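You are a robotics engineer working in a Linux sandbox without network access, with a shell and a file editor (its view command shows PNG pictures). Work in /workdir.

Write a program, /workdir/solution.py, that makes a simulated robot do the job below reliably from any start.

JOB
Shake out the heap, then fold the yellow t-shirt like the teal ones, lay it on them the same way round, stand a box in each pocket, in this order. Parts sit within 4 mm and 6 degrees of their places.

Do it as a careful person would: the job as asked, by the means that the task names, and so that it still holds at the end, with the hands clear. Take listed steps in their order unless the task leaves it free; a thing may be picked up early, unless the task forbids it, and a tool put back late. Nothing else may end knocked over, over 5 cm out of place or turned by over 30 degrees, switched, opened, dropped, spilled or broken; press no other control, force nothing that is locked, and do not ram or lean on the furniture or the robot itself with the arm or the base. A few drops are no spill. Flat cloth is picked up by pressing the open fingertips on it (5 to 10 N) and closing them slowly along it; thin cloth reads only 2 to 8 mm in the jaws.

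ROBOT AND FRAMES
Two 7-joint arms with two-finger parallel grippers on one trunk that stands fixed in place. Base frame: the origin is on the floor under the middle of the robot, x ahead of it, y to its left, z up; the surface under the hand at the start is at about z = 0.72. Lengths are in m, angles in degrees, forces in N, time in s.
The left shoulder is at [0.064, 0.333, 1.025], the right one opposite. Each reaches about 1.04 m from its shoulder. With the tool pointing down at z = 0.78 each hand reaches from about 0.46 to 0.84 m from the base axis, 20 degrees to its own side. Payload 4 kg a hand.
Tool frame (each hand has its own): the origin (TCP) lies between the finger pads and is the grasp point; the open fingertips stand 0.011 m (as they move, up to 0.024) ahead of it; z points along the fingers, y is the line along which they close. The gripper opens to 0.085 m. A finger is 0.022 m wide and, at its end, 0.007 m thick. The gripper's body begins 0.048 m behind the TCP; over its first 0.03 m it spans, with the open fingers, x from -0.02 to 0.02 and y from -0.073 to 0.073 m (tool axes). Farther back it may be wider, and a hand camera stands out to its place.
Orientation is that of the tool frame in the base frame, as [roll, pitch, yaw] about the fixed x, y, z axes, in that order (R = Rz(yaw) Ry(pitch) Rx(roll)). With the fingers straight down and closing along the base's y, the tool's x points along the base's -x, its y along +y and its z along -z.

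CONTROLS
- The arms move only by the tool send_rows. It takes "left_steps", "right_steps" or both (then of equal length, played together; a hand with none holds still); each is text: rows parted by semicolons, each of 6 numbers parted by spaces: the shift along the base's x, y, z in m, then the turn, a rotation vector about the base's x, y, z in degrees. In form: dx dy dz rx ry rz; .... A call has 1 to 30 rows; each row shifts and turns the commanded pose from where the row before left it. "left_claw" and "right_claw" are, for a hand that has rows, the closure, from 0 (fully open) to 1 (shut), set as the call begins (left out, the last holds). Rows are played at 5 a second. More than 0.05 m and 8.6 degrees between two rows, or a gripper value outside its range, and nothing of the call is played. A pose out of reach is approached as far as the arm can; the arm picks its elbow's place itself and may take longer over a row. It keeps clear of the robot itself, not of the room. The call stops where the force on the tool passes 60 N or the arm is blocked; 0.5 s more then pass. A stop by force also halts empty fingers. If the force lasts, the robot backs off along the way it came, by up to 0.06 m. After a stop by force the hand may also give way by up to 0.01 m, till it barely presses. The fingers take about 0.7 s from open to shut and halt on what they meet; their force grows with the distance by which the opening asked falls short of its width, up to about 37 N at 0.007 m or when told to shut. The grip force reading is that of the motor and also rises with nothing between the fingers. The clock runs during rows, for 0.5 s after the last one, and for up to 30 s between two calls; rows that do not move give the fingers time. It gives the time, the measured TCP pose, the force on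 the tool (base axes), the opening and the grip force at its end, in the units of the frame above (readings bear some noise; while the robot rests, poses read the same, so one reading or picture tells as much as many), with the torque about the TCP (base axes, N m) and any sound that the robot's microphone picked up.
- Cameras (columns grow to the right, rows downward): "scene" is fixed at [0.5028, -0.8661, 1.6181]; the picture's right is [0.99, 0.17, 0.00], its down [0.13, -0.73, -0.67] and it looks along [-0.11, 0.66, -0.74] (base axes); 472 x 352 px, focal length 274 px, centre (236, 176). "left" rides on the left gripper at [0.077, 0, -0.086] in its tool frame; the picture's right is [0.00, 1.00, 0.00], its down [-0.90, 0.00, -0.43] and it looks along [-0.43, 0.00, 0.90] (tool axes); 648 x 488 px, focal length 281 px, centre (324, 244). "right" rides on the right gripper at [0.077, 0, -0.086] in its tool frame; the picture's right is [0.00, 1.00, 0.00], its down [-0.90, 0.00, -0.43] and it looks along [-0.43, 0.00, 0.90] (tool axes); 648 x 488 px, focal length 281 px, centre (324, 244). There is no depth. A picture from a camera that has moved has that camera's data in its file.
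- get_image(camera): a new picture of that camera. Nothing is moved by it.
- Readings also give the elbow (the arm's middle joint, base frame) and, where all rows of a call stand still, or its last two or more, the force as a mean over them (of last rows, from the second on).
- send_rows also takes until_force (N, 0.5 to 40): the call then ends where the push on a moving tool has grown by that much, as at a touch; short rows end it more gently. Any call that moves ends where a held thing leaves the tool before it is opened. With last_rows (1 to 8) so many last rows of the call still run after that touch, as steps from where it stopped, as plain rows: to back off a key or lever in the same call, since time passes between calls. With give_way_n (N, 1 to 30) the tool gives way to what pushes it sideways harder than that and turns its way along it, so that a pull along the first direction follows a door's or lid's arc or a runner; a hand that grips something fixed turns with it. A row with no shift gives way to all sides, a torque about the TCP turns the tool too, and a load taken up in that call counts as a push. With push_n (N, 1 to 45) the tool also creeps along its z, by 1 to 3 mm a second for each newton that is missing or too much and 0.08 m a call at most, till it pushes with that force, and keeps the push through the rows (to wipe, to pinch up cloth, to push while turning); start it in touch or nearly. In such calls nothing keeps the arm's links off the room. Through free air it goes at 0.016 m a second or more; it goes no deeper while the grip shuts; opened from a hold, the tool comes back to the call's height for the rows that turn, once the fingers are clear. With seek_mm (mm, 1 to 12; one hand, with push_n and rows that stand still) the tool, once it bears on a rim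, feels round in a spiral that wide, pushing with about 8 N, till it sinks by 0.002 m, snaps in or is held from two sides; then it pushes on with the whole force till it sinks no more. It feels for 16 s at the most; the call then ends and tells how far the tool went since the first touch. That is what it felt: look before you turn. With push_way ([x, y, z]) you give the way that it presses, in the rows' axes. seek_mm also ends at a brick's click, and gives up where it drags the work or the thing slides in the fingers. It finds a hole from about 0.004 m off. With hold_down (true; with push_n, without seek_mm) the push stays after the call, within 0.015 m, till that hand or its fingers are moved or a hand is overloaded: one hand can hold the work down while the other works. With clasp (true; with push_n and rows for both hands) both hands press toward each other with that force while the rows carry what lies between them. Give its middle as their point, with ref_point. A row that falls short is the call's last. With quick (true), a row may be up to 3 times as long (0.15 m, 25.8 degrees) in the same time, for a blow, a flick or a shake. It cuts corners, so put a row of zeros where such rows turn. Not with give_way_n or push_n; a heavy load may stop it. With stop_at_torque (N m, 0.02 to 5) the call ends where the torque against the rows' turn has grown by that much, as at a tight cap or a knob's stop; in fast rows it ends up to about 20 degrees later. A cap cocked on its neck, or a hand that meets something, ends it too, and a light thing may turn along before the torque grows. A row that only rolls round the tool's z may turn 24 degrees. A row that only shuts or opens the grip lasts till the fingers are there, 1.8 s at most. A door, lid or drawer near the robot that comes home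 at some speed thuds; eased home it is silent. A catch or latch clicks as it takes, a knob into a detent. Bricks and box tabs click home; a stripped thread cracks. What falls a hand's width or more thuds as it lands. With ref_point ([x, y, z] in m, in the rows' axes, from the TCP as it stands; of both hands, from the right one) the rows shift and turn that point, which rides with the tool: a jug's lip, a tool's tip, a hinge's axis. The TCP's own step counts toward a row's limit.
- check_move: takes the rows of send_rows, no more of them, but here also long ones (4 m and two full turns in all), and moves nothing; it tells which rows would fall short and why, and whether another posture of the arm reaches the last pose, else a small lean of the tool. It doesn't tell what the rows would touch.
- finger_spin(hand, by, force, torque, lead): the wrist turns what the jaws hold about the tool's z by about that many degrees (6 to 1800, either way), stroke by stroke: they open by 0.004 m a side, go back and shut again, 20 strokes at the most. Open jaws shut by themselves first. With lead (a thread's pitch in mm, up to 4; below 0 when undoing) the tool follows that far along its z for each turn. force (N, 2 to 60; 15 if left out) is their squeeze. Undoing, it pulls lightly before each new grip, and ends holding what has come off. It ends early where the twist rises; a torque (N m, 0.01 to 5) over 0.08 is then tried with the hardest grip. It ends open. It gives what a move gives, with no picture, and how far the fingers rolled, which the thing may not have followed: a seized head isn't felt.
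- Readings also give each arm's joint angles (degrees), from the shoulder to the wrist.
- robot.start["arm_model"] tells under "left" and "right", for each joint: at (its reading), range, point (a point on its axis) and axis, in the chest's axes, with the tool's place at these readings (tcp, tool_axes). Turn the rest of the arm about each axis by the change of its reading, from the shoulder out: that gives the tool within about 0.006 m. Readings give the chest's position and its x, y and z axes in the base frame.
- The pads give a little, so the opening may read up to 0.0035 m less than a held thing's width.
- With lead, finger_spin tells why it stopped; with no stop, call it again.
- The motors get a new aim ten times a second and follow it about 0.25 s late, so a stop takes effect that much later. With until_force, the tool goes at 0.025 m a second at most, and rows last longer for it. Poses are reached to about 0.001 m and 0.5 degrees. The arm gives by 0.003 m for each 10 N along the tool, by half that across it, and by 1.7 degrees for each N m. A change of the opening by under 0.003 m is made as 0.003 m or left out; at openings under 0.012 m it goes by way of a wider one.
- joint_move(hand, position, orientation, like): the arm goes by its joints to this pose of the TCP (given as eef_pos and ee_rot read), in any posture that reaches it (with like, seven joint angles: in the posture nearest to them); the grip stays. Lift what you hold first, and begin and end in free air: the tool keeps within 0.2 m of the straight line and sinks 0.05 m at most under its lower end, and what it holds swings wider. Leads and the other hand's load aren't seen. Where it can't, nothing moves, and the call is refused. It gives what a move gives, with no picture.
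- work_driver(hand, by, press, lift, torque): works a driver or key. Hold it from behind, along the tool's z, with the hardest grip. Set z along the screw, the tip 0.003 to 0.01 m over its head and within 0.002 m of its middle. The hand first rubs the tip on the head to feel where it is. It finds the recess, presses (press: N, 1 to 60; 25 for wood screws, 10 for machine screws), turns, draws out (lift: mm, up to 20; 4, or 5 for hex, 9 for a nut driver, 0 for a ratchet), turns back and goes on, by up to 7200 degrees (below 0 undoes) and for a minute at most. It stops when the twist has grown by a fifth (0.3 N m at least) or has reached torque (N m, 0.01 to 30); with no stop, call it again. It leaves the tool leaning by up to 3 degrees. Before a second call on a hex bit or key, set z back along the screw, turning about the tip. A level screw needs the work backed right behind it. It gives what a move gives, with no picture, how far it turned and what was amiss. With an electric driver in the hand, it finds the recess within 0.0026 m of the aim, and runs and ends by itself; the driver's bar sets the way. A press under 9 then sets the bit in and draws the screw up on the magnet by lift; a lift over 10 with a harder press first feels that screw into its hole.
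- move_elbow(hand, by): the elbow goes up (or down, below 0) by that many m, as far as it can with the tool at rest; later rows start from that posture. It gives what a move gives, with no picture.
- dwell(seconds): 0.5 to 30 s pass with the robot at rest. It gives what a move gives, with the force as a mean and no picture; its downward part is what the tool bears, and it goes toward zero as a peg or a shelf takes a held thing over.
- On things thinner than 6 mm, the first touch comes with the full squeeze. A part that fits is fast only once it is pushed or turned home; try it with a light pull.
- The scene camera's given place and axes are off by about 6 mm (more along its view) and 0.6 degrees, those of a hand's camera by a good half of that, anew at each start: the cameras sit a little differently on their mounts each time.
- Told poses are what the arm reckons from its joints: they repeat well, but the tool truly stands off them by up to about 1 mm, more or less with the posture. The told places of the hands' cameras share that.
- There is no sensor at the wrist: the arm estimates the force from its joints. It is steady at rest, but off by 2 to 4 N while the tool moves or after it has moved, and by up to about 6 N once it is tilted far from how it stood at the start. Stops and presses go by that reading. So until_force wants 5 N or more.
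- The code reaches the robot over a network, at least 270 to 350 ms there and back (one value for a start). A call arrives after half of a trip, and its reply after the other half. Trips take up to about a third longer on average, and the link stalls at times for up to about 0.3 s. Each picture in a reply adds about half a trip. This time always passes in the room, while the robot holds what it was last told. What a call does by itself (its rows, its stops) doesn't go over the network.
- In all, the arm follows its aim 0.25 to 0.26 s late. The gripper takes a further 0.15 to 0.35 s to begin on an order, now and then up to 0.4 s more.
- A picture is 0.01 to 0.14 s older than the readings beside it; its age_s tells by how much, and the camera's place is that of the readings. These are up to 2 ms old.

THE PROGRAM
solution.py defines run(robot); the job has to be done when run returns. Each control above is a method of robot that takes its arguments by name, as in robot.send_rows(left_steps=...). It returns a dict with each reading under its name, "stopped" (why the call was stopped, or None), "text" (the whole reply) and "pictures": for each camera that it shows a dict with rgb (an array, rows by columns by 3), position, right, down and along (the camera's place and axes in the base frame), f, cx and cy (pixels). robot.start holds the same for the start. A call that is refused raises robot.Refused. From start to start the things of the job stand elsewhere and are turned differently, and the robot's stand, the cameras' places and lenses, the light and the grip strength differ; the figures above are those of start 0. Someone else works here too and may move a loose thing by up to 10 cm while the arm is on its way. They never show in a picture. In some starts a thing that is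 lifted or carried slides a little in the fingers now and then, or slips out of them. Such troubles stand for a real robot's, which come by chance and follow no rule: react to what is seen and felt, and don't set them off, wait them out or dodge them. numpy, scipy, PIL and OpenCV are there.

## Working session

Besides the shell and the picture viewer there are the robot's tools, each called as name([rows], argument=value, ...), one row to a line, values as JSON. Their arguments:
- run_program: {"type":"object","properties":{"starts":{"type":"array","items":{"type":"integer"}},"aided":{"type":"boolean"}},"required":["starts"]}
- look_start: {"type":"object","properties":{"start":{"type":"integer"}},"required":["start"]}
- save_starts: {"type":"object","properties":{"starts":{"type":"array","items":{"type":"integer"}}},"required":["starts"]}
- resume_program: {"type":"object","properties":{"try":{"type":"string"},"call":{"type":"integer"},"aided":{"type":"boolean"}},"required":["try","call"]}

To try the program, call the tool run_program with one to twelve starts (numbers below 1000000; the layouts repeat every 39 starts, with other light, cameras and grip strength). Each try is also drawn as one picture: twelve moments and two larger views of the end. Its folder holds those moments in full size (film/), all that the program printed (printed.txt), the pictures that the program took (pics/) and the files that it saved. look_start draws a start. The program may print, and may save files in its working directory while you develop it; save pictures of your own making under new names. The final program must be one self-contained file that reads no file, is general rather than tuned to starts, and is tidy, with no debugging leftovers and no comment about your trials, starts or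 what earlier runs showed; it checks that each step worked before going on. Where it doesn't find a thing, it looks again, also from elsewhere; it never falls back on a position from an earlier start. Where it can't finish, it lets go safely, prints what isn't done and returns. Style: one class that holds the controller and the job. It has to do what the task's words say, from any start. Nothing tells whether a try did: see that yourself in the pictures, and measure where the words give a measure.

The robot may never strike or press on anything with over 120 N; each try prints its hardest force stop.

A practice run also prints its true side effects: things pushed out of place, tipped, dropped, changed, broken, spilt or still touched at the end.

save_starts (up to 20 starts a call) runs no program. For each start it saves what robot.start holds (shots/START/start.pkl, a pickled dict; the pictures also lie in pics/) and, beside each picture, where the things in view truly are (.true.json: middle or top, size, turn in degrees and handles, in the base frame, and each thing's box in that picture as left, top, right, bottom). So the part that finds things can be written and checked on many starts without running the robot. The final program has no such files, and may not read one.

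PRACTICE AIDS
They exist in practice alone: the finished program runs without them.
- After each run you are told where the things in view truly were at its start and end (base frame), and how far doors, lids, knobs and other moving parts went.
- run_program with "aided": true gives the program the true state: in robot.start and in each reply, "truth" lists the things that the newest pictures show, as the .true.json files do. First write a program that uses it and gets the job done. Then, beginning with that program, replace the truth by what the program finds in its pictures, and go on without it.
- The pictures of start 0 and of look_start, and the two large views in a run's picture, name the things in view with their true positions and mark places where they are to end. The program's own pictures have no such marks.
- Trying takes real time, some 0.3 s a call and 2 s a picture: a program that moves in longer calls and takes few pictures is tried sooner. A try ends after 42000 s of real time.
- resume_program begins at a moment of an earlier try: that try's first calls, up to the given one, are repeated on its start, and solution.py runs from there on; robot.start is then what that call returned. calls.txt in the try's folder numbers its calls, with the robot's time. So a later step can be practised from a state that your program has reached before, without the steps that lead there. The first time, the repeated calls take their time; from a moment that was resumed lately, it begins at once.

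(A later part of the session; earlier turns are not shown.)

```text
truly, at the end (base frame, m): yellow t-shirt middle [0.559, -0.276, 0.778], its own corners (two of the hem, then the upper outer ends) [[0.67, -0.235, 0.786], [0.647, -0.318, 0.787], [0.548, -0.295, 0.782], [0.542, -0.207, 0.775]], the middle of its top edge [0.641, -0.272, 0.776], 27% lying open; wafer cube box middle [0.347, -0.201, 0.755], turned 90.0 degrees; wafer cube box middle [0.404, -0.24, 0.755], turned -90.0 degrees; wafer cube box middle [0.406, -0.32, 0.755], turned 90.0 degrees; wafer cube box middle [0.348, -0.281, 0.755], turned 90.0 degrees; wafer cube box middle [0.348, -0.36, 0.755], turned -91.0 degrees; barcode reader power key middle [0.38, 0.562, 0.763], slid to -0.0 (shut 0.0, open 0.002); barcode reader clear key middle [0.366, 0.538, 0.763], slid to -0.0 (shut 0.0, open 0.002); near empty carton flap middle [0.829, -0.185, 1.004], turned to 212.0 degrees (shut 0.0, open 190.0); barcode reader middle [0.39, 0.54, 0.742], turned -30.0 degrees; folded teal t-shirt middle [0.568, -0.279, 0.755], turned -90.0 degrees; folded teal t-shirt middle [0.571, -0.282, 0.734], turned -90.0 degrees; orange wafer pack middle [0.402, 0.738, 0.752], turned 3.0 degrees; prize tray middle [0.511, -0.28, 0.733], turned -90.0 degrees; chocolate wafer pack middle [0.4, 0.74, 0.731], turned -2.0 degrees; strawberry wafer pack middle [0.57, 0.685, 0.731], turned -86.0 degrees
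truly, parts that move: left full carton flap turns from 0 (shut) to 190 (open) degrees: 243 at the start, 243 to 243 on the way, 243 at the end; near empty carton flap turns from 0 (shut) to 190 (open) degrees: 212 at the start, 212 to 212 on the way, 212 at the end; barcode reader clear key slides from 0 (shut) to 2 (open) mm: -0 at the start, -0 to -0 on the way, -0 at the end; barcode reader power key slides from 0 (shut) to 2 (open) mm: -0 at the start, -0 to -0 on the way, -0 at the end; cardboard liner flap turns from 0 (shut) to 93 (open) degrees: 93 at the start, 93 to 93 on the way, 93 at the end
a move was stopped: stopped in row 10 (right hand): the held thing left the tool; the commanded pose is now the measured one
done

start 513: the program ran to its end; ended at 1986 s after 751 calls; force stops 0; side effects: none; picture: runs/043_start513/film.png
truly, at the start (base frame, m): yellow t-shirt middle [0.674, 0.443, 0.752], its own corners (two of the hem, then the upper outer ends) [[0.703, 0.369, 0.721], [0.673, 0.435, 0.721], [0.752, 0.521, 0.721], [0.618, 0.366, 0.721]], the middle of its top edge [0.67, 0.53, 0.725], 21% lying open; wafer cube box middle [0.258, -0.601, 0.757], turned 153.0 degrees; wafer cube box middle [0.339, -0.578, 0.757], turned 79.0 degrees; wafer cube box middle [0.408, -0.596, 0.757], turned -90.0 degrees; wafer cube box middle [0.478, -0.634, 0.757], turned -107.0 degrees; wafer cube box middle [0.54, -0.601, 0.757], turned -92.0 degrees; folded teal t-shirt middle [0.467, -0.378, 0.755], turned -90.0 degrees; strawberry wafer multipack middle [0.751, -0.606, 0.977], turned 87.0 degrees; cubes board middle [0.402, -0.596, 0.723], turned -92.0 degrees; folded teal t-shirt middle [0.47, -0.382, 0.734], turned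 -90.0 degrees; pandan wafer multipack middle [0.751, -0.608, 0.889], turned 87.0 degrees; prize tray middle [0.41, -0.38, 0.733], turned -90.0 degrees; strawberry wafer multipack middle [0.817, -0.608, 0.977], turned 87.0 degrees; near empty carton flap middle [0.729, -0.284, 1.004], turned to 212.0 degrees (shut 0.0, open 190.0); strawberry wafer multipack middle [0.817, -0.615, 0.889], turned 87.0 degrees; strawberry wafer multipack middle [0.883, -0.614, 0.977], turned 87.0 degrees
truly, at the end (base frame, m): yellow t-shirt middle [0.491, -0.411, 0.779], its own corners (two of the hem, then the upper outer ends) [[0.589, -0.361, 0.772], [0.568, -0.426, 0.776], [0.517, -0.473, 0.774], [0.449, -0.346, 0.774]], the middle of its top edge [0.586, -0.397, 0.774], 26% lying open; wafer cube box middle [0.304, -0.339, 0.755], turned 90.0 degrees; wafer cube box middle [0.247, -0.3, 0.755], turned 90.0 degrees; wafer cube box middle [0.304, -0.42, 0.755], turned -90.0 degrees; wafer cube box middle [0.248, -0.38, 0.755], turned -88.0 degrees; wafer cube box middle [0.247, -0.459, 0.755], turned 88.0 degrees; near empty carton flap middle [0.729, -0.284, 1.004], turned to 212.0 degrees (shut 0.0, open 190.0); barcode reader power key middle [0.28, 0.462, 0.763], slid to -0.0 (shut 0.0, open 0.002); folded teal t-shirt middle [0.515, -0.409, 0.755], turned -70.0 degrees; barcode reader clear key middle [0.266, 0.438, 0.763], slid to -0.0 (shut 0.0, open 0.002); strawberry wafer pack middle [0.47, 0.585, 0.731], turned -86.0 degrees; barcode reader middle [0.29, 0.44, 0.742], turned -30.0 degrees; folded teal t-shirt middle [0.486, -0.388, 0.734], turned -86.0 degrees; orange wafer pack middle [0.302, 0.638, 0.752], turned 3.0 degrees; strawberry wafer multipack middle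 [0.751, -0.606, 0.977], turned 87.0 degrees; prize tray middle [0.41, -0.38, 0.733], turned -90.0 degrees
truly, parts that move: near empty carton flap turns from 0 (shut) to 190 (open) degrees: 212 at the start, 212 to 212 on the way, 212 at the end; barcode reader clear key slides from 0 (shut) to 2 (open) mm: -0 at the start, -0 to -0 on the way, -0 at the end; barcode reader power key slides from 0 (shut) to 2 (open) mm: -0 at the start, -0 to -0 on the way, -0 at the end; cardboard liner flap turns from 0 (shut) to 93 (open) degrees: 93 at the start, 93 to 93 on the way, 93 at the end
the collar does not lie as it should
the fingers did not catch the cloth
the fingers did not catch the cloth
the fingers did not catch the cloth
the cloth slipped from the fingers
the folded shirt is not square
not done: the shirt, which did not stay as it was laid (the shirt does not lie square on the pile)

start 516: the program ran to its end; ended at 722 s after 305 calls; force stops 0; side effects: none; picture: runs/043_start516/film.png
truly, at the start (base frame, m): yellow t-shirt middle [0.73, 0.542, 0.752], its own corners (two of the hem, then the upper outer ends) [[0.747, 0.465, 0.721], [0.728, 0.535, 0.721], [0.82, 0.607, 0.721], [0.663, 0.476, 0.721]], the middle of its top edge [0.74, 0.629, 0.725], 20% lying open; wafer cube box middle [0.332, -0.483, 0.757], turned 173.0 degrees; wafer cube box middle [0.403, -0.505, 0.757], turned -86.0 degrees; wafer cube box middle [0.469, -0.5, 0.757], turned -84.0 degrees; wafer cube box middle [0.528, -0.503, 0.757], turned 75.0 degrees; wafer cube box middle [0.601, -0.491, 0.757], turned -86.0 degrees; left full carton flap middle [0.534, -0.805, 1.122], turned to 243.0 degrees (shut 0.0, open 190.0); cubes board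 middle [0.463, -0.501, 0.723], turned -86.0 degrees; strawberry wafer multipack middle [0.801, -0.506, 0.977], turned 87.0 degrees; pandan wafer multipack middle [0.801, -0.509, 0.889], turned 87.0 degrees; folded teal t-shirt middle [0.517, -0.278, 0.755], turned -90.0 degrees; folded teal t-shirt middle [0.52, -0.282, 0.734], turned -90.0 degrees; prize tray middle [0.46, -0.28, 0.733], turned -90.0 degrees; pandan wafer multipack middle [0.788, -0.72, 0.889], turned 87.0 degrees; strawberry wafer multipack middle [0.867, -0.508, 0.977], turned 87.0 degrees; near empty carton flap middle [0.779, -0.185, 1.004], turned to 212.0 degrees (shut 0.0, open 190.0)
truly, at the end (base frame, m): yellow t-shirt middle [0.519, -0.267, 0.779], its own corners (two of the hem, then the upper outer ends) [[0.601, -0.225, 0.774], [0.595, -0.317, 0.778], [0.515, -0.291, 0.785], [0.5, -0.192, 0.774]], the middle of its top edge [0.625, -0.281, 0.772], 26% lying open; wafer cube box middle [0.299, -0.2, 0.755], turned -90.0 degrees; wafer cube box middle [0.355, -0.24, 0.755], turned -89.0 degrees; wafer cube box middle [0.297, -0.281, 0.755], turned -90.0 degrees; wafer cube box middle [0.354, -0.319, 0.755], turned 91.0 degrees; wafer cube box middle [0.297, -0.36, 0.755], turned 91.0 degrees; near empty carton flap middle [0.779, -0.185, 1.004], turned to 212.0 degrees (shut 0.0, open 190.0); barcode reader power key middle [0.33, 0.562, 0.763], slid to -0.0 (shut 0.0, open 0.002); barcode reader clear key middle [0.316, 0.538, 0.763], slid to -0.0 (shut 0.0, open 0.002); folded teal t-shirt middle [0.518, -0.278, 0.755], turned -90.0 degrees; barcode reader middle [0.34, 0.54, 0.742], turned -30.0 degrees; folded teal t-shirt middle [0.521, -0.282, 0.734], turned -90.0 degrees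; orange wafer pack middle [0.352, 0.738, 0.752], turned 3.0 degrees; strawberry wafer pack middle [0.52, 0.685, 0.731], turned -86.0 degrees; prize tray middle [0.461, -0.28, 0.733], turned -90.0 degrees; chocolate wafer pack middle [0.35, 0.74, 0.731], turned -2.0 degrees
truly, parts that move: left full carton flap turns from 0 (shut) to 190 (open) degrees: 243 at the start, 243 to 243 on the way, 243 at the end; near empty carton flap turns from 0 (shut) to 190 (open) degrees: 212 at the start, 212 to 212 on the way, 212 at the end; barcode reader clear key slides from 0 (shut) to 2 (open) mm: -0 at the start, -0 to -0 on the way, -0 at the end; barcode reader power key slides from 0 (shut) to 2 (open) mm: -0 at the start, -0 to -0 on the way, -0 at the end; cardboard liner flap turns from 0 (shut) to 93 (open) degrees: 93 at the start, 93 to 93 on the way, 93 at the end
done

start 519: the program ran to its end; ended at 863 s after 387 calls; force stops 0; side effects: none; picture: runs/043_start519/film.png
truly, at the start (base frame, m): yellow t-shirt middle [0.75, 0.55, 0.752], its own corners (two of the hem, then the upper outer ends) [[0.76, 0.471, 0.721], [0.747, 0.543, 0.721], [0.845, 0.606, 0.721], [0.677, 0.49, 0.721]], the middle of its top edge [0.767, 0.636, 0.725], 21% lying open; wafer cube box middle [0.374, -0.425, 0.757], turned -92.0 degrees; wafer cube box middle [0.44, -0.425, 0.757], turned -90.0 degrees; wafer cube box middle [0.505, -0.4, 0.757], turned 142.0 degrees; wafer cube box middle [0.478, -0.525, 0.737], turned -26.0 degrees; wafer cube box middle [0.577, -0.408, 0.757], turned -49.0 degrees; folded teal t-shirt middle [0.567, -0.228, 0.755], turned -90.0 degrees; prize tray middle [0.51, -0.23, 0.733], turned -90.0 degrees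; folded teal t-shirt middle [0.57, -0.232, 0.734], turned -90.0 degrees; cubes board middle [0.5, -0.425, 0.723], turned -90.0 degrees; near empty carton flap middle [0.829, -0.135, 1.004], turned to 212.0 degrees (shut 0.0, open 190.0)
truly, at the end (base frame, m): yellow t-shirt middle [0.56, -0.227, 0.779], its own corners (two of the hem, then the upper outer ends) [[0.664, -0.163, 0.776], [0.648, -0.282, 0.778], [0.564, -0.242, 0.779], [0.526, -0.165, 0.774]], the middle of its top edge [0.648, -0.244, 0.771], 27% lying open; wafer cube box middle [0.347, -0.15, 0.755], turned -90.0 degrees; wafer cube box middle [0.404, -0.19, 0.755], turned -89.0 degrees; wafer cube box middle [0.347, -0.23, 0.755], turned 90.0 degrees; wafer cube box middle [0.348, -0.31, 0.755], turned -90.0 degrees; wafer cube box middle [0.403, -0.27, 0.755], turned -90.0 degrees; barcode reader power key middle [0.38, 0.612, 0.763], slid to -0.0 (shut 0.0, open 0.002); barcode reader clear key middle [0.366, 0.588, 0.763], slid to -0.0 (shut 0.0, open 0.002); near empty carton flap middle [0.829, -0.135, 1.004], turned to 212.0 degrees (shut 0.0, open 190.0); barcode reader middle [0.39, 0.59, 0.742], turned -30.0 degrees; folded teal t-shirt middle [0.567, -0.228, 0.755], turned -90.0 degrees; folded teal t-shirt middle [0.57, -0.232, 0.734], turned -90.0 degrees; prize tray middle [0.51, -0.23, 0.733], turned -90.0 degrees; orange wafer pack middle [0.402, 0.788, 0.752], turned 3.0 degrees; chocolate wafer pack middle [0.4, 0.79, 0.731], turned -2.0 degrees; strawberry wafer pack middle [0.57, 0.735, 0.731], turned -86.0 degrees
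truly, parts that move: near empty carton flap turns from 0 (shut) to 190 (open) degrees: 212 at the start, 212 to 212 on the way, 212 at the end; barcode reader clear key slides from 0 (shut) to 2 (open) mm: -0 at the start, -0 to -0 on the way, -0 at the end; barcode reader power key slides from 0 (shut) to 2 (open) mm: -0 at the start, -0 to -0 on the way, -0 at the end; cardboard liner flap turns from 0 (shut) to 93 (open) degrees: 93 at the start, 93 to 93 on the way, 93 at the end
done

start 522: the program ran to its end; ended at 647 s after 296 calls; force stops 0; side effects: none; picture: runs/043_start522/film.png
truly, at the start (base frame, m): yellow t-shirt middle [0.817, 0.52, 0.752], its own corners (two of the hem, then the upper outer ends) [[0.841, 0.445, 0.721], [0.816, 0.513, 0.721], [0.901, 0.592, 0.721], [0.756, 0.448, 0.721]], the middle of its top edge [0.819, 0.608, 0.725], 20% lying open; wafer cube box middle [0.373, -0.447, 0.756], turned 145.0 degrees; wafer cube box middle [0.49, -0.475, 0.757], turned -90.0 degrees; wafer cube box middle [0.556, -0.475, 0.757], turned -88.0 degrees; wafer cube box middle [0.622, -0.475, 0.757], turned -92.0 degrees; wafer cube box middle [0.69, -0.523, 0.757], turned 71.0 degrees; cubes board middle [0.55, -0.475, 0.723], turned -90.0 degrees; prize tray middle [0.56, -0.28, 0.733], turned -90.0 degrees; folded teal t-shirt middle [0.617, -0.278, 0.755], turned -90.0 degrees; folded teal t-shirt middle [0.62, -0.282, 0.734], turned -90.0 degrees
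truly, at the end (base frame, m): yellow t-shirt middle [0.601, -0.279, 0.78], its own corners (two of the hem, then the upper outer ends) [[0.713, -0.248, 0.776], [0.692, -0.3, 0.792], [0.597, -0.318, 0.785], [0.56, -0.218, 0.774]], the middle of its top edge [0.692, -0.279, 0.782], 25% lying open; wafer cube box middle [0.398, -0.2, 0.755], turned 90.0 degrees; wafer cube box middle [0.455, -0.24, 0.755], turned -91.0 degrees; wafer cube box middle [0.455, -0.32, 0.755], turned -90.0 degrees; wafer cube box middle [0.398, -0.281, 0.755], turned -90.0 degrees; wafer cube box middle [0.398, -0.36, 0.755], turned 90.0 degrees; barcode reader power key middle [0.43, 0.562, 0.763], slid to -0.0 (shut 0.0, open 0.002); barcode reader clear key middle [0.416, 0.538, 0.763], slid to -0.0 (shut 0.0, open 0.002); barcode reader middle [0.44, 0.54, 0.742], turned -30.0 degrees; folded teal t-shirt middle [0.617, -0.279, 0.755], turned -90.0 degrees; prize tray middle [0.56, -0.28, 0.733], turned -90.0 degrees; folded teal t-shirt middle [0.62, -0.282, 0.734], turned -90.0 degrees; near empty carton flap middle [0.879, -0.185, 1.004], turned to 212.0 degrees (shut 0.0, open 190.0); orange wafer pack middle [0.452, 0.738, 0.752], turned 3.0 degrees; chocolate wafer pack middle [0.45, 0.74, 0.731], turned -2.0 degrees; cubes board middle [0.55, -0.475, 0.723], turned -90.0 degrees
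truly, parts that move: near empty carton flap turns from 0 (shut) to 190 (open) degrees: 212 at the start, 212 to 212 on the way, 212 at the end; barcode reader clear key slides from 0 (shut) to 2 (open) mm: -0 at the start, -0 to -0 on the way, -0 at the end; barcode reader power key slides from 0 (shut) to 2 (open) mm: -0 at the start, -0 to -0 on the way, -0 at the end; cardboard liner flap turns from 0 (shut) to 93 (open) degrees: 93 at the start, 93 to 93 on the way, 93 at the end; left full carton flap turns from 0 (shut) to 190 (open) degrees: 243 at the start, 243 to 243 on the way, 243 at the end
done

start 525: the program ran to its end; ended at 1793 s after 733 calls; force stops 0; side effects: none; picture: runs/043_start525/film.png
truly, at the start (base frame, m): yellow t-shirt middle [0.817, 0.534, 0.752], its own corners (two of the hem, then the upper outer ends) [[0.799, 0.457, 0.721], [0.812, 0.529, 0.721], [0.926, 0.554, 0.721], [0.728, 0.503, 0.721]], the middle of its top edge [0.863, 0.609, 0.725], 21% lying open; wafer cube box middle [0.39, -0.463, 0.757], turned -47.0 degrees; wafer cube box middle [0.49, -0.475, 0.757], turned -90.0 degrees; wafer cube box middle [0.546, -0.58, 0.737], turned -13.0 degrees; wafer cube box middle [0.544, -0.452, 0.757], turned 87.0 degrees; wafer cube box middle [0.638, -0.492, 0.757], turned -153.0 degrees; cubes board middle [0.55, -0.475, 0.723], turned -90.0 degrees; prize tray middle [0.56, -0.28, 0.733], turned -90.0 degrees; folded teal t-shirt middle [0.617, -0.278, 0.755], turned -90.0 degrees; folded teal t-shirt middle [0.62, -0.282, 0.734], turned -90.0 degrees; left full carton flap middle [0.634, -0.805, 1.122], turned to 243.0 degrees (shut 0.0, open 190.0)
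truly, at the end (base frame, m): yellow t-shirt middle [0.607, -0.28, 0.779], its own corners (two of the hem, then the upper outer ends) [[0.721, -0.217, 0.78], [0.717, -0.308, 0.782], [0.612, -0.327, 0.775], [0.577, -0.207, 0.785]], the middle of its top edge [0.71, -0.282, 0.78], 27% lying open; wafer cube box middle [0.397, -0.2, 0.755], turned -90.0 degrees; wafer cube box middle [0.454, -0.24, 0.755], turned -89.0 degrees; wafer cube box middle [0.397, -0.36, 0.755], turned -90.0 degrees; wafer cube box middle [0.398, -0.28, 0.755], turned 91.0 degrees; wafer cube box middle [0.454, -0.32, 0.755], turned -89.0 degrees; barcode reader power key middle [0.43, 0.562, 0.763], slid to -0.0 (shut 0.0, open 0.002); barcode reader clear key middle [0.416, 0.538, 0.763], slid to -0.0 (shut 0.0, open 0.002); barcode reader middle [0.44, 0.54, 0.742], turned -30.0 degrees; folded teal t-shirt middle [0.617, -0.279, 0.755], turned -90.0 degrees; prize tray middle [0.56, -0.28, 0.733], turned -90.0 degrees; folded teal t-shirt middle [0.621, -0.282, 0.734], turned -90.0 degrees; orange wafer pack middle [0.452, 0.738, 0.752], turned 3.0 degrees; near empty carton flap middle [0.879, -0.185, 1.004], turned to 212.0 degrees (shut 0.0, open 190.0); chocolate wafer pack middle [0.45, 0.74, 0.731], turned -2.0 degrees; cubes board middle [0.55, -0.475, 0.723], turned -90.0 degrees
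truly, parts that move: left full carton flap turns from 0 (shut) to 190 (open) degrees: 243 at the start, 243 to 243 on the way, 243 at the end; near empty carton flap turns from 0 (shut) to 190 (open) degrees: 212 at the start, 212 to 212 on the way, 212 at the end; barcode reader clear key slides from 0 (shut) to 2 (open) mm: -0 at the start, -0 to -0 on the way, -0 at the end; barcode reader power key slides from 0 (shut) to 2 (open) mm: -0 at the start, -0 to -0 on the way, -0 at the end; cardboard liner flap turns from 0 (shut) to 93 (open) degrees: 93 at the start, 93 to 93 on the way, 93 at the end
the cloth slipped from the fingers
a move was stopped: stopped in row 1 (left hand): the arm was blocked (hand on the other arm); the commanded pose is now the measured one
the folded shirt is not of the pile's size
done

start 528: the program ran to its end; ended at 2038 s after 685 calls; force stops 0; side effects: none; picture: runs/043_start528/film.png
truly, at the start (base frame, m): yellow t-shirt middle [0.704, 0.183, 0.752], its own corners (two of the hem, then the upper outer ends) [[0.716, 0.104, 0.721], [0.701, 0.176, 0.721], [0.797, 0.242, 0.721], [0.632, 0.121, 0.721]], the middle of its top edge [0.718, 0.269, 0.725], 21% lying open; wafer cube box middle [0.324, -0.775, 0.757], turned -92.0 degrees; wafer cube box middle [0.307, -0.88, 0.737], turned -3.0 degrees; wafer cube box middle [0.456, -0.804, 0.757], turned -74.0 degrees; wafer cube box middle [0.522, -0.775, 0.757], turned -92.0 degrees; wafer cube box middle [0.381, -0.782, 0.757], turned -114.0 degrees; cubes board middle [0.45, -0.775, 0.723], turned -90.0 degrees; barcode reader clear key middle [0.316, 0.238, 0.763], slid to -0.0 (shut 0.0, open 0.002); prize tray middle [0.46,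 -0.58, 0.733], turned -90.0 degrees; barcode reader middle [0.34, 0.24, 0.742], turned -30.0 degrees; barcode reader power key middle [0.33, 0.262, 0.763], slid to -0.0 (shut 0.0, open 0.002); folded teal t-shirt middle [0.517, -0.578, 0.755], turned -90.0 degrees; folded teal t-shirt middle [0.52, -0.582, 0.734], turned -90.0 degrees
truly, at the end (base frame, m): yellow t-shirt middle [0.518, -0.098, 0.751], its own corners (two of the hem, then the upper outer ends) [[0.509, -0.143, 0.807], [0.467, -0.097, 0.722], [0.46, -0.129, 0.724], [0.593, -0.153, 0.721]], the middle of its top edge [0.519, -0.126, 0.729], 17% lying open; wafer cube box middle [0.324, -0.775, 0.757], turned -92.0 degrees; wafer cube box middle [0.307, -0.88, 0.737], turned -3.0 degrees; wafer cube box middle [0.456, -0.804, 0.757], turned -74.0 degrees; wafer cube box middle [0.522, -0.775, 0.757], turned -92.0 degrees; wafer cube box middle [0.381, -0.782, 0.757], turned -114.0 degrees; barcode reader power key middle [0.33, 0.262, 0.763], slid to -0.0 (shut 0.0, open 0.002); barcode reader clear key middle [0.316, 0.238, 0.763], slid to -0.0 (shut 0.0, open 0.002); near empty carton flap middle [0.779, -0.485, 1.004], turned to 212.0 degrees (shut 0.0, open 190.0); folded teal t-shirt middle [0.565, -0.611, 0.755], turned -94.0 degrees; barcode reader middle [0.34, 0.24, 0.742], turned -30.0 degrees; folded teal t-shirt middle [0.543, -0.6, 0.734], turned -91.0 degrees; orange wafer pack middle [0.352, 0.438, 0.752], turned 3.0 degrees; prize tray middle [0.461, -0.581, 0.733], turned -90.0 degrees; strawberry wafer pack middle [0.52, 0.385, 0.731], turned -86.0 degrees; chocolate wafer pack middle [0.35, 0.44, 0.731], turned -2.0 degrees
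truly, parts that move: barcode reader clear key slides from 0 (shut) to 2 (open) mm: -0 at the start, -0 to -0 on the way, -0 at the end; barcode reader power key slides from 0 (shut) to 2 (open) mm: -0 at the start, -0 to -0 on the way, -0 at the end; near empty carton flap turns from 0 (shut) to 190 (open) degrees: 212 at the start, 212 to 212 on the way, 212 at the end; left full carton flap turns from 0 (shut) to 190 (open) degrees: 243 at the start, 243 to 243 on the way, 243 at the end
the folded shirt is not square
the folded shirt is not square
the folded shirt is not of the pile's size
the folded shirt is not of the pile's size
the cloth slipped from the fingers
not done: the shirt and the boxes (the shirt would not lie flat)

start 531: the program ran to its end; ended at 998 s after 503 calls; force stops 0; side effects: none; picture: runs/043_start531/film.png
truly, at the start (base frame, m): yellow t-shirt middle [0.799, 0.408, 0.752], its own corners (two of the hem, then the upper outer ends) [[0.806, 0.328, 0.721], [0.796, 0.401, 0.721], [0.896, 0.46, 0.721], [0.723, 0.35, 0.721]], the middle of its top edge [0.819, 0.492, 0.725], 21% lying open; wafer cube box middle [0.413, -0.68, 0.737], turned 178.0 degrees; wafer cube box middle [0.544, -0.675, 0.737], turned 177.0 degrees; wafer cube box middle [0.556, -0.563, 0.757], turned -133.0 degrees; wafer cube box middle [0.622, -0.575, 0.757], turned -92.0 degrees; wafer cube box middle [0.694, -0.611, 0.757], turned -60.0 degrees; cubes board middle [0.55, -0.575, 0.723], turned -90.0 degrees; prize tray middle [0.56, -0.38, 0.733], turned -90.0 degrees; folded teal t-shirt middle [0.617, -0.378, 0.755], turned -90.0 degrees; folded teal t-shirt middle [0.62, -0.382, 0.734], turned -90.0 degrees; strawberry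 wafer multipack middle [0.901, -0.606, 0.977], turned 87.0 degrees
truly, at the end (base frame, m): yellow t-shirt middle [0.617, -0.375, 0.779], its own corners (two of the hem, then the upper outer ends) [[0.732, -0.325, 0.79], [0.709, -0.397, 0.788], [0.604, -0.408, 0.782], [0.598, -0.317, 0.775]], the middle of its top edge [0.717, -0.372, 0.781], 26% lying open; wafer cube box middle [0.397, -0.46, 0.755], turned 90.0 degrees; wafer cube box middle [0.454, -0.42, 0.755], turned 90.0 degrees; wafer cube box middle [0.397, -0.3, 0.755], turned -90.0 degrees; wafer cube box middle [0.454, -0.34, 0.755], turned -89.0 degrees; wafer cube box middle [0.397, -0.38, 0.755], turned -89.0 degrees; barcode reader power key middle [0.43, 0.462, 0.763], slid to -0.0 (shut 0.0, open 0.002); barcode reader clear key middle [0.416, 0.438, 0.763], slid to -0.0 (shut 0.0, open 0.002); barcode reader middle [0.44, 0.44, 0.742], turned -30.0 degrees; folded teal t-shirt middle [0.617, -0.379, 0.755], turned -90.0 degrees; orange wafer pack middle [0.452, 0.638, 0.752], turned 3.0 degrees; prize tray middle [0.56, -0.38, 0.733], turned -90.0 degrees; folded teal t-shirt middle [0.62, -0.382, 0.734], turned -90.0 degrees; near empty carton flap middle [0.879, -0.285, 1.004], turned to 212.0 degrees (shut 0.0, open 190.0); chocolate wafer pack middle [0.45, 0.64, 0.731], turned -2.0 degrees; strawberry wafer pack middle [0.62, 0.585, 0.731], turned -86.0 degrees
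truly, parts that move: near empty carton flap turns from 0 (shut) to 190 (open) degrees: 212 at the start, 212 to 212 on the way, 212 at the end; barcode reader clear key slides from 0 (shut) to 2 (open) mm: -0 at the start, -0 to -0 on the way, -0 at the end; barcode reader power key slides from 0 (shut) to 2 (open) mm: -0 at the start, -0 to -0 on the way, -0 at the end; cardboard liner flap turns from 0 (shut) to 93 (open) degrees: 93 at the start, 93 to 93 on the way, 93 at the end; left full carton flap turns from 0 (shut) to 190 (open) degrees: 243 at the start, 243 to 243 on the way, 243 at the end
done

start 534: the program ran to its end; ended at 715 s after 313 calls; force stops 0; side effects: none; picture: runs/043_start534/film.png
truly, at the start (base frame, m): yellow t-shirt middle [0.74, 0.522, 0.752], its own corners (two of the hem, then the upper outer ends) [[0.748, 0.443, 0.721], [0.737, 0.516, 0.721], [0.836, 0.577, 0.721], [0.665, 0.464, 0.721]], the middle of its top edge [0.758, 0.608, 0.725], 21% lying open; wafer cube box middle [0.373, -0.514, 0.757], turned 22.0 degrees; wafer cube box middle [0.447, -0.506, 0.757], turned 69.0 degrees; wafer cube box middle [0.514, -0.494, 0.757], turned -20.0 degrees; wafer cube box middle [0.571, -0.503, 0.757], turned -99.0 degrees; wafer cube box middle [0.563, -0.57, 0.754], turned 179.0 degrees; near empty carton flap middle [0.829, -0.184, 1.004], turned to 212.0 degrees (shut 0.0, open 190.0); cubes board middle [0.499, -0.494, 0.723], turned -97.0 degrees; folded teal t-shirt middle [0.567, -0.278, 0.755], turned -90.0 degrees; prize tray middle [0.51, -0.28, 0.733], turned -90.0 degrees; folded teal t-shirt middle [0.57, -0.282, 0.734], turned -90.0 degrees; strawberry wafer multipack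 middle [0.851, -0.506, 0.977], turned 87.0 degrees
truly, at the end (base frame, m): yellow t-shirt middle [0.552, -0.274, 0.779], its own corners (two of the hem, then the upper outer ends) [[0.665, -0.204, 0.778], [0.651, -0.31, 0.771], [0.53, -0.319, 0.776], [0.527, -0.212, 0.774]], the middle of its top edge [0.635, -0.273, 0.778], 27% lying open; wafer cube box middle [0.347, -0.2, 0.755], turned 90.0 degrees; wafer cube box middle [0.404, -0.24, 0.755], turned 91.0 degrees; wafer cube box middle [0.348, -0.281, 0.755], turned -90.0 degrees; wafer cube box middle [0.347, -0.361, 0.755], turned -90.0 degrees; wafer cube box middle [0.404, -0.32, 0.755], turned 90.0 degrees; barcode reader power key middle [0.38, 0.562, 0.763], slid to -0.0 (shut 0.0, open 0.002); barcode reader clear key middle [0.366, 0.538, 0.763], slid to -0.0 (shut 0.0, open 0.002); barcode reader middle [0.39, 0.54, 0.742], turned -30.0 degrees; near empty carton flap middle [0.829, -0.184, 1.004], turned to 212.0 degrees (shut 0.0, open 190.0); folded teal t-shirt middle [0.567, -0.279, 0.755], turned -90.0 degrees; folded teal t-shirt middle [0.571, -0.282, 0.734], turned -90.0 degrees; orange wafer pack middle [0.402, 0.738, 0.752], turned 3.0 degrees; prize tray middle [0.51, -0.28, 0.733], turned -90.0 degrees; chocolate wafer pack middle [0.4, 0.74, 0.731], turned -2.0 degrees; strawberry wafer pack middle [0.57, 0.685, 0.731], turned -86.0 degrees
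truly, parts that move: near empty carton flap turns from 0 (shut) to 190 (open) degrees: 212 at the start, 212 to 212 on the way, 212 at the end; barcode reader clear key slides from 0 (shut) to 2 (open) mm: -0 at the start, -0 to -0 on the way, -0 at the end; barcode reader power key slides from 0 (shut) to 2 (open) mm: -0 at the start, -0 to -0 on the way, -0 at the end; cardboard liner flap turns from 0 (shut) to 93 (open) degrees: 93 at the start, 93 to 93 on the way, 93 at the end
done
```

```bash
cd /workdir; ls runs | tail -15; cat runs/043_start513/printed.txt; echo ----; cat runs/043_start528/printed.txt; echo ---; cat runs/043_start525/printed.txt
```

```text
042_start268
042_start271
042_start272
043_start501
043_start504
043_start507
043_start510
043_start513
043_start516
043_start519
043_start522
043_start525
043_start528
043_start531
043_start534
the collar does not lie as it should
the fingers did not catch the cloth
the fingers did not catch the cloth
the fingers did not catch the cloth
the cloth slipped from the fingers
the folded shirt is not square
not done: the shirt, which did not stay as it was laid (the shirt does not lie square on the pile)
----
the folded shirt is not square
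the folded shirt is not square
the folded shirt is not of the pile's size
the folded shirt is not of the pile's size
the cloth slipped from the fingers
not done: the shirt and the boxes (the shirt would not lie flat)
---
the cloth slipped from the fingers
a move was stopped: stopped in row 1 (left hand): the arm was blocked (hand on the other arm); the commanded pose is now the measured one
the folded shirt is not of the pile's size
done
```

```bash
cd /workdir; ls runs/043_start513 | head; ls runs/043_start513/pics | wc -l; ls runs/043_start513/film
```

```text
calls.txt
film
film.png
pics
printed.txt
solution.py
276
00_0s.png
01_60s.png
02_110s.png
03_187s.png
04_299s.png
05_476s.png
06_660s.png
07_911s.png
08_1126s.png
09_1393s.png
10_1628s.png
11_1986s.png
```

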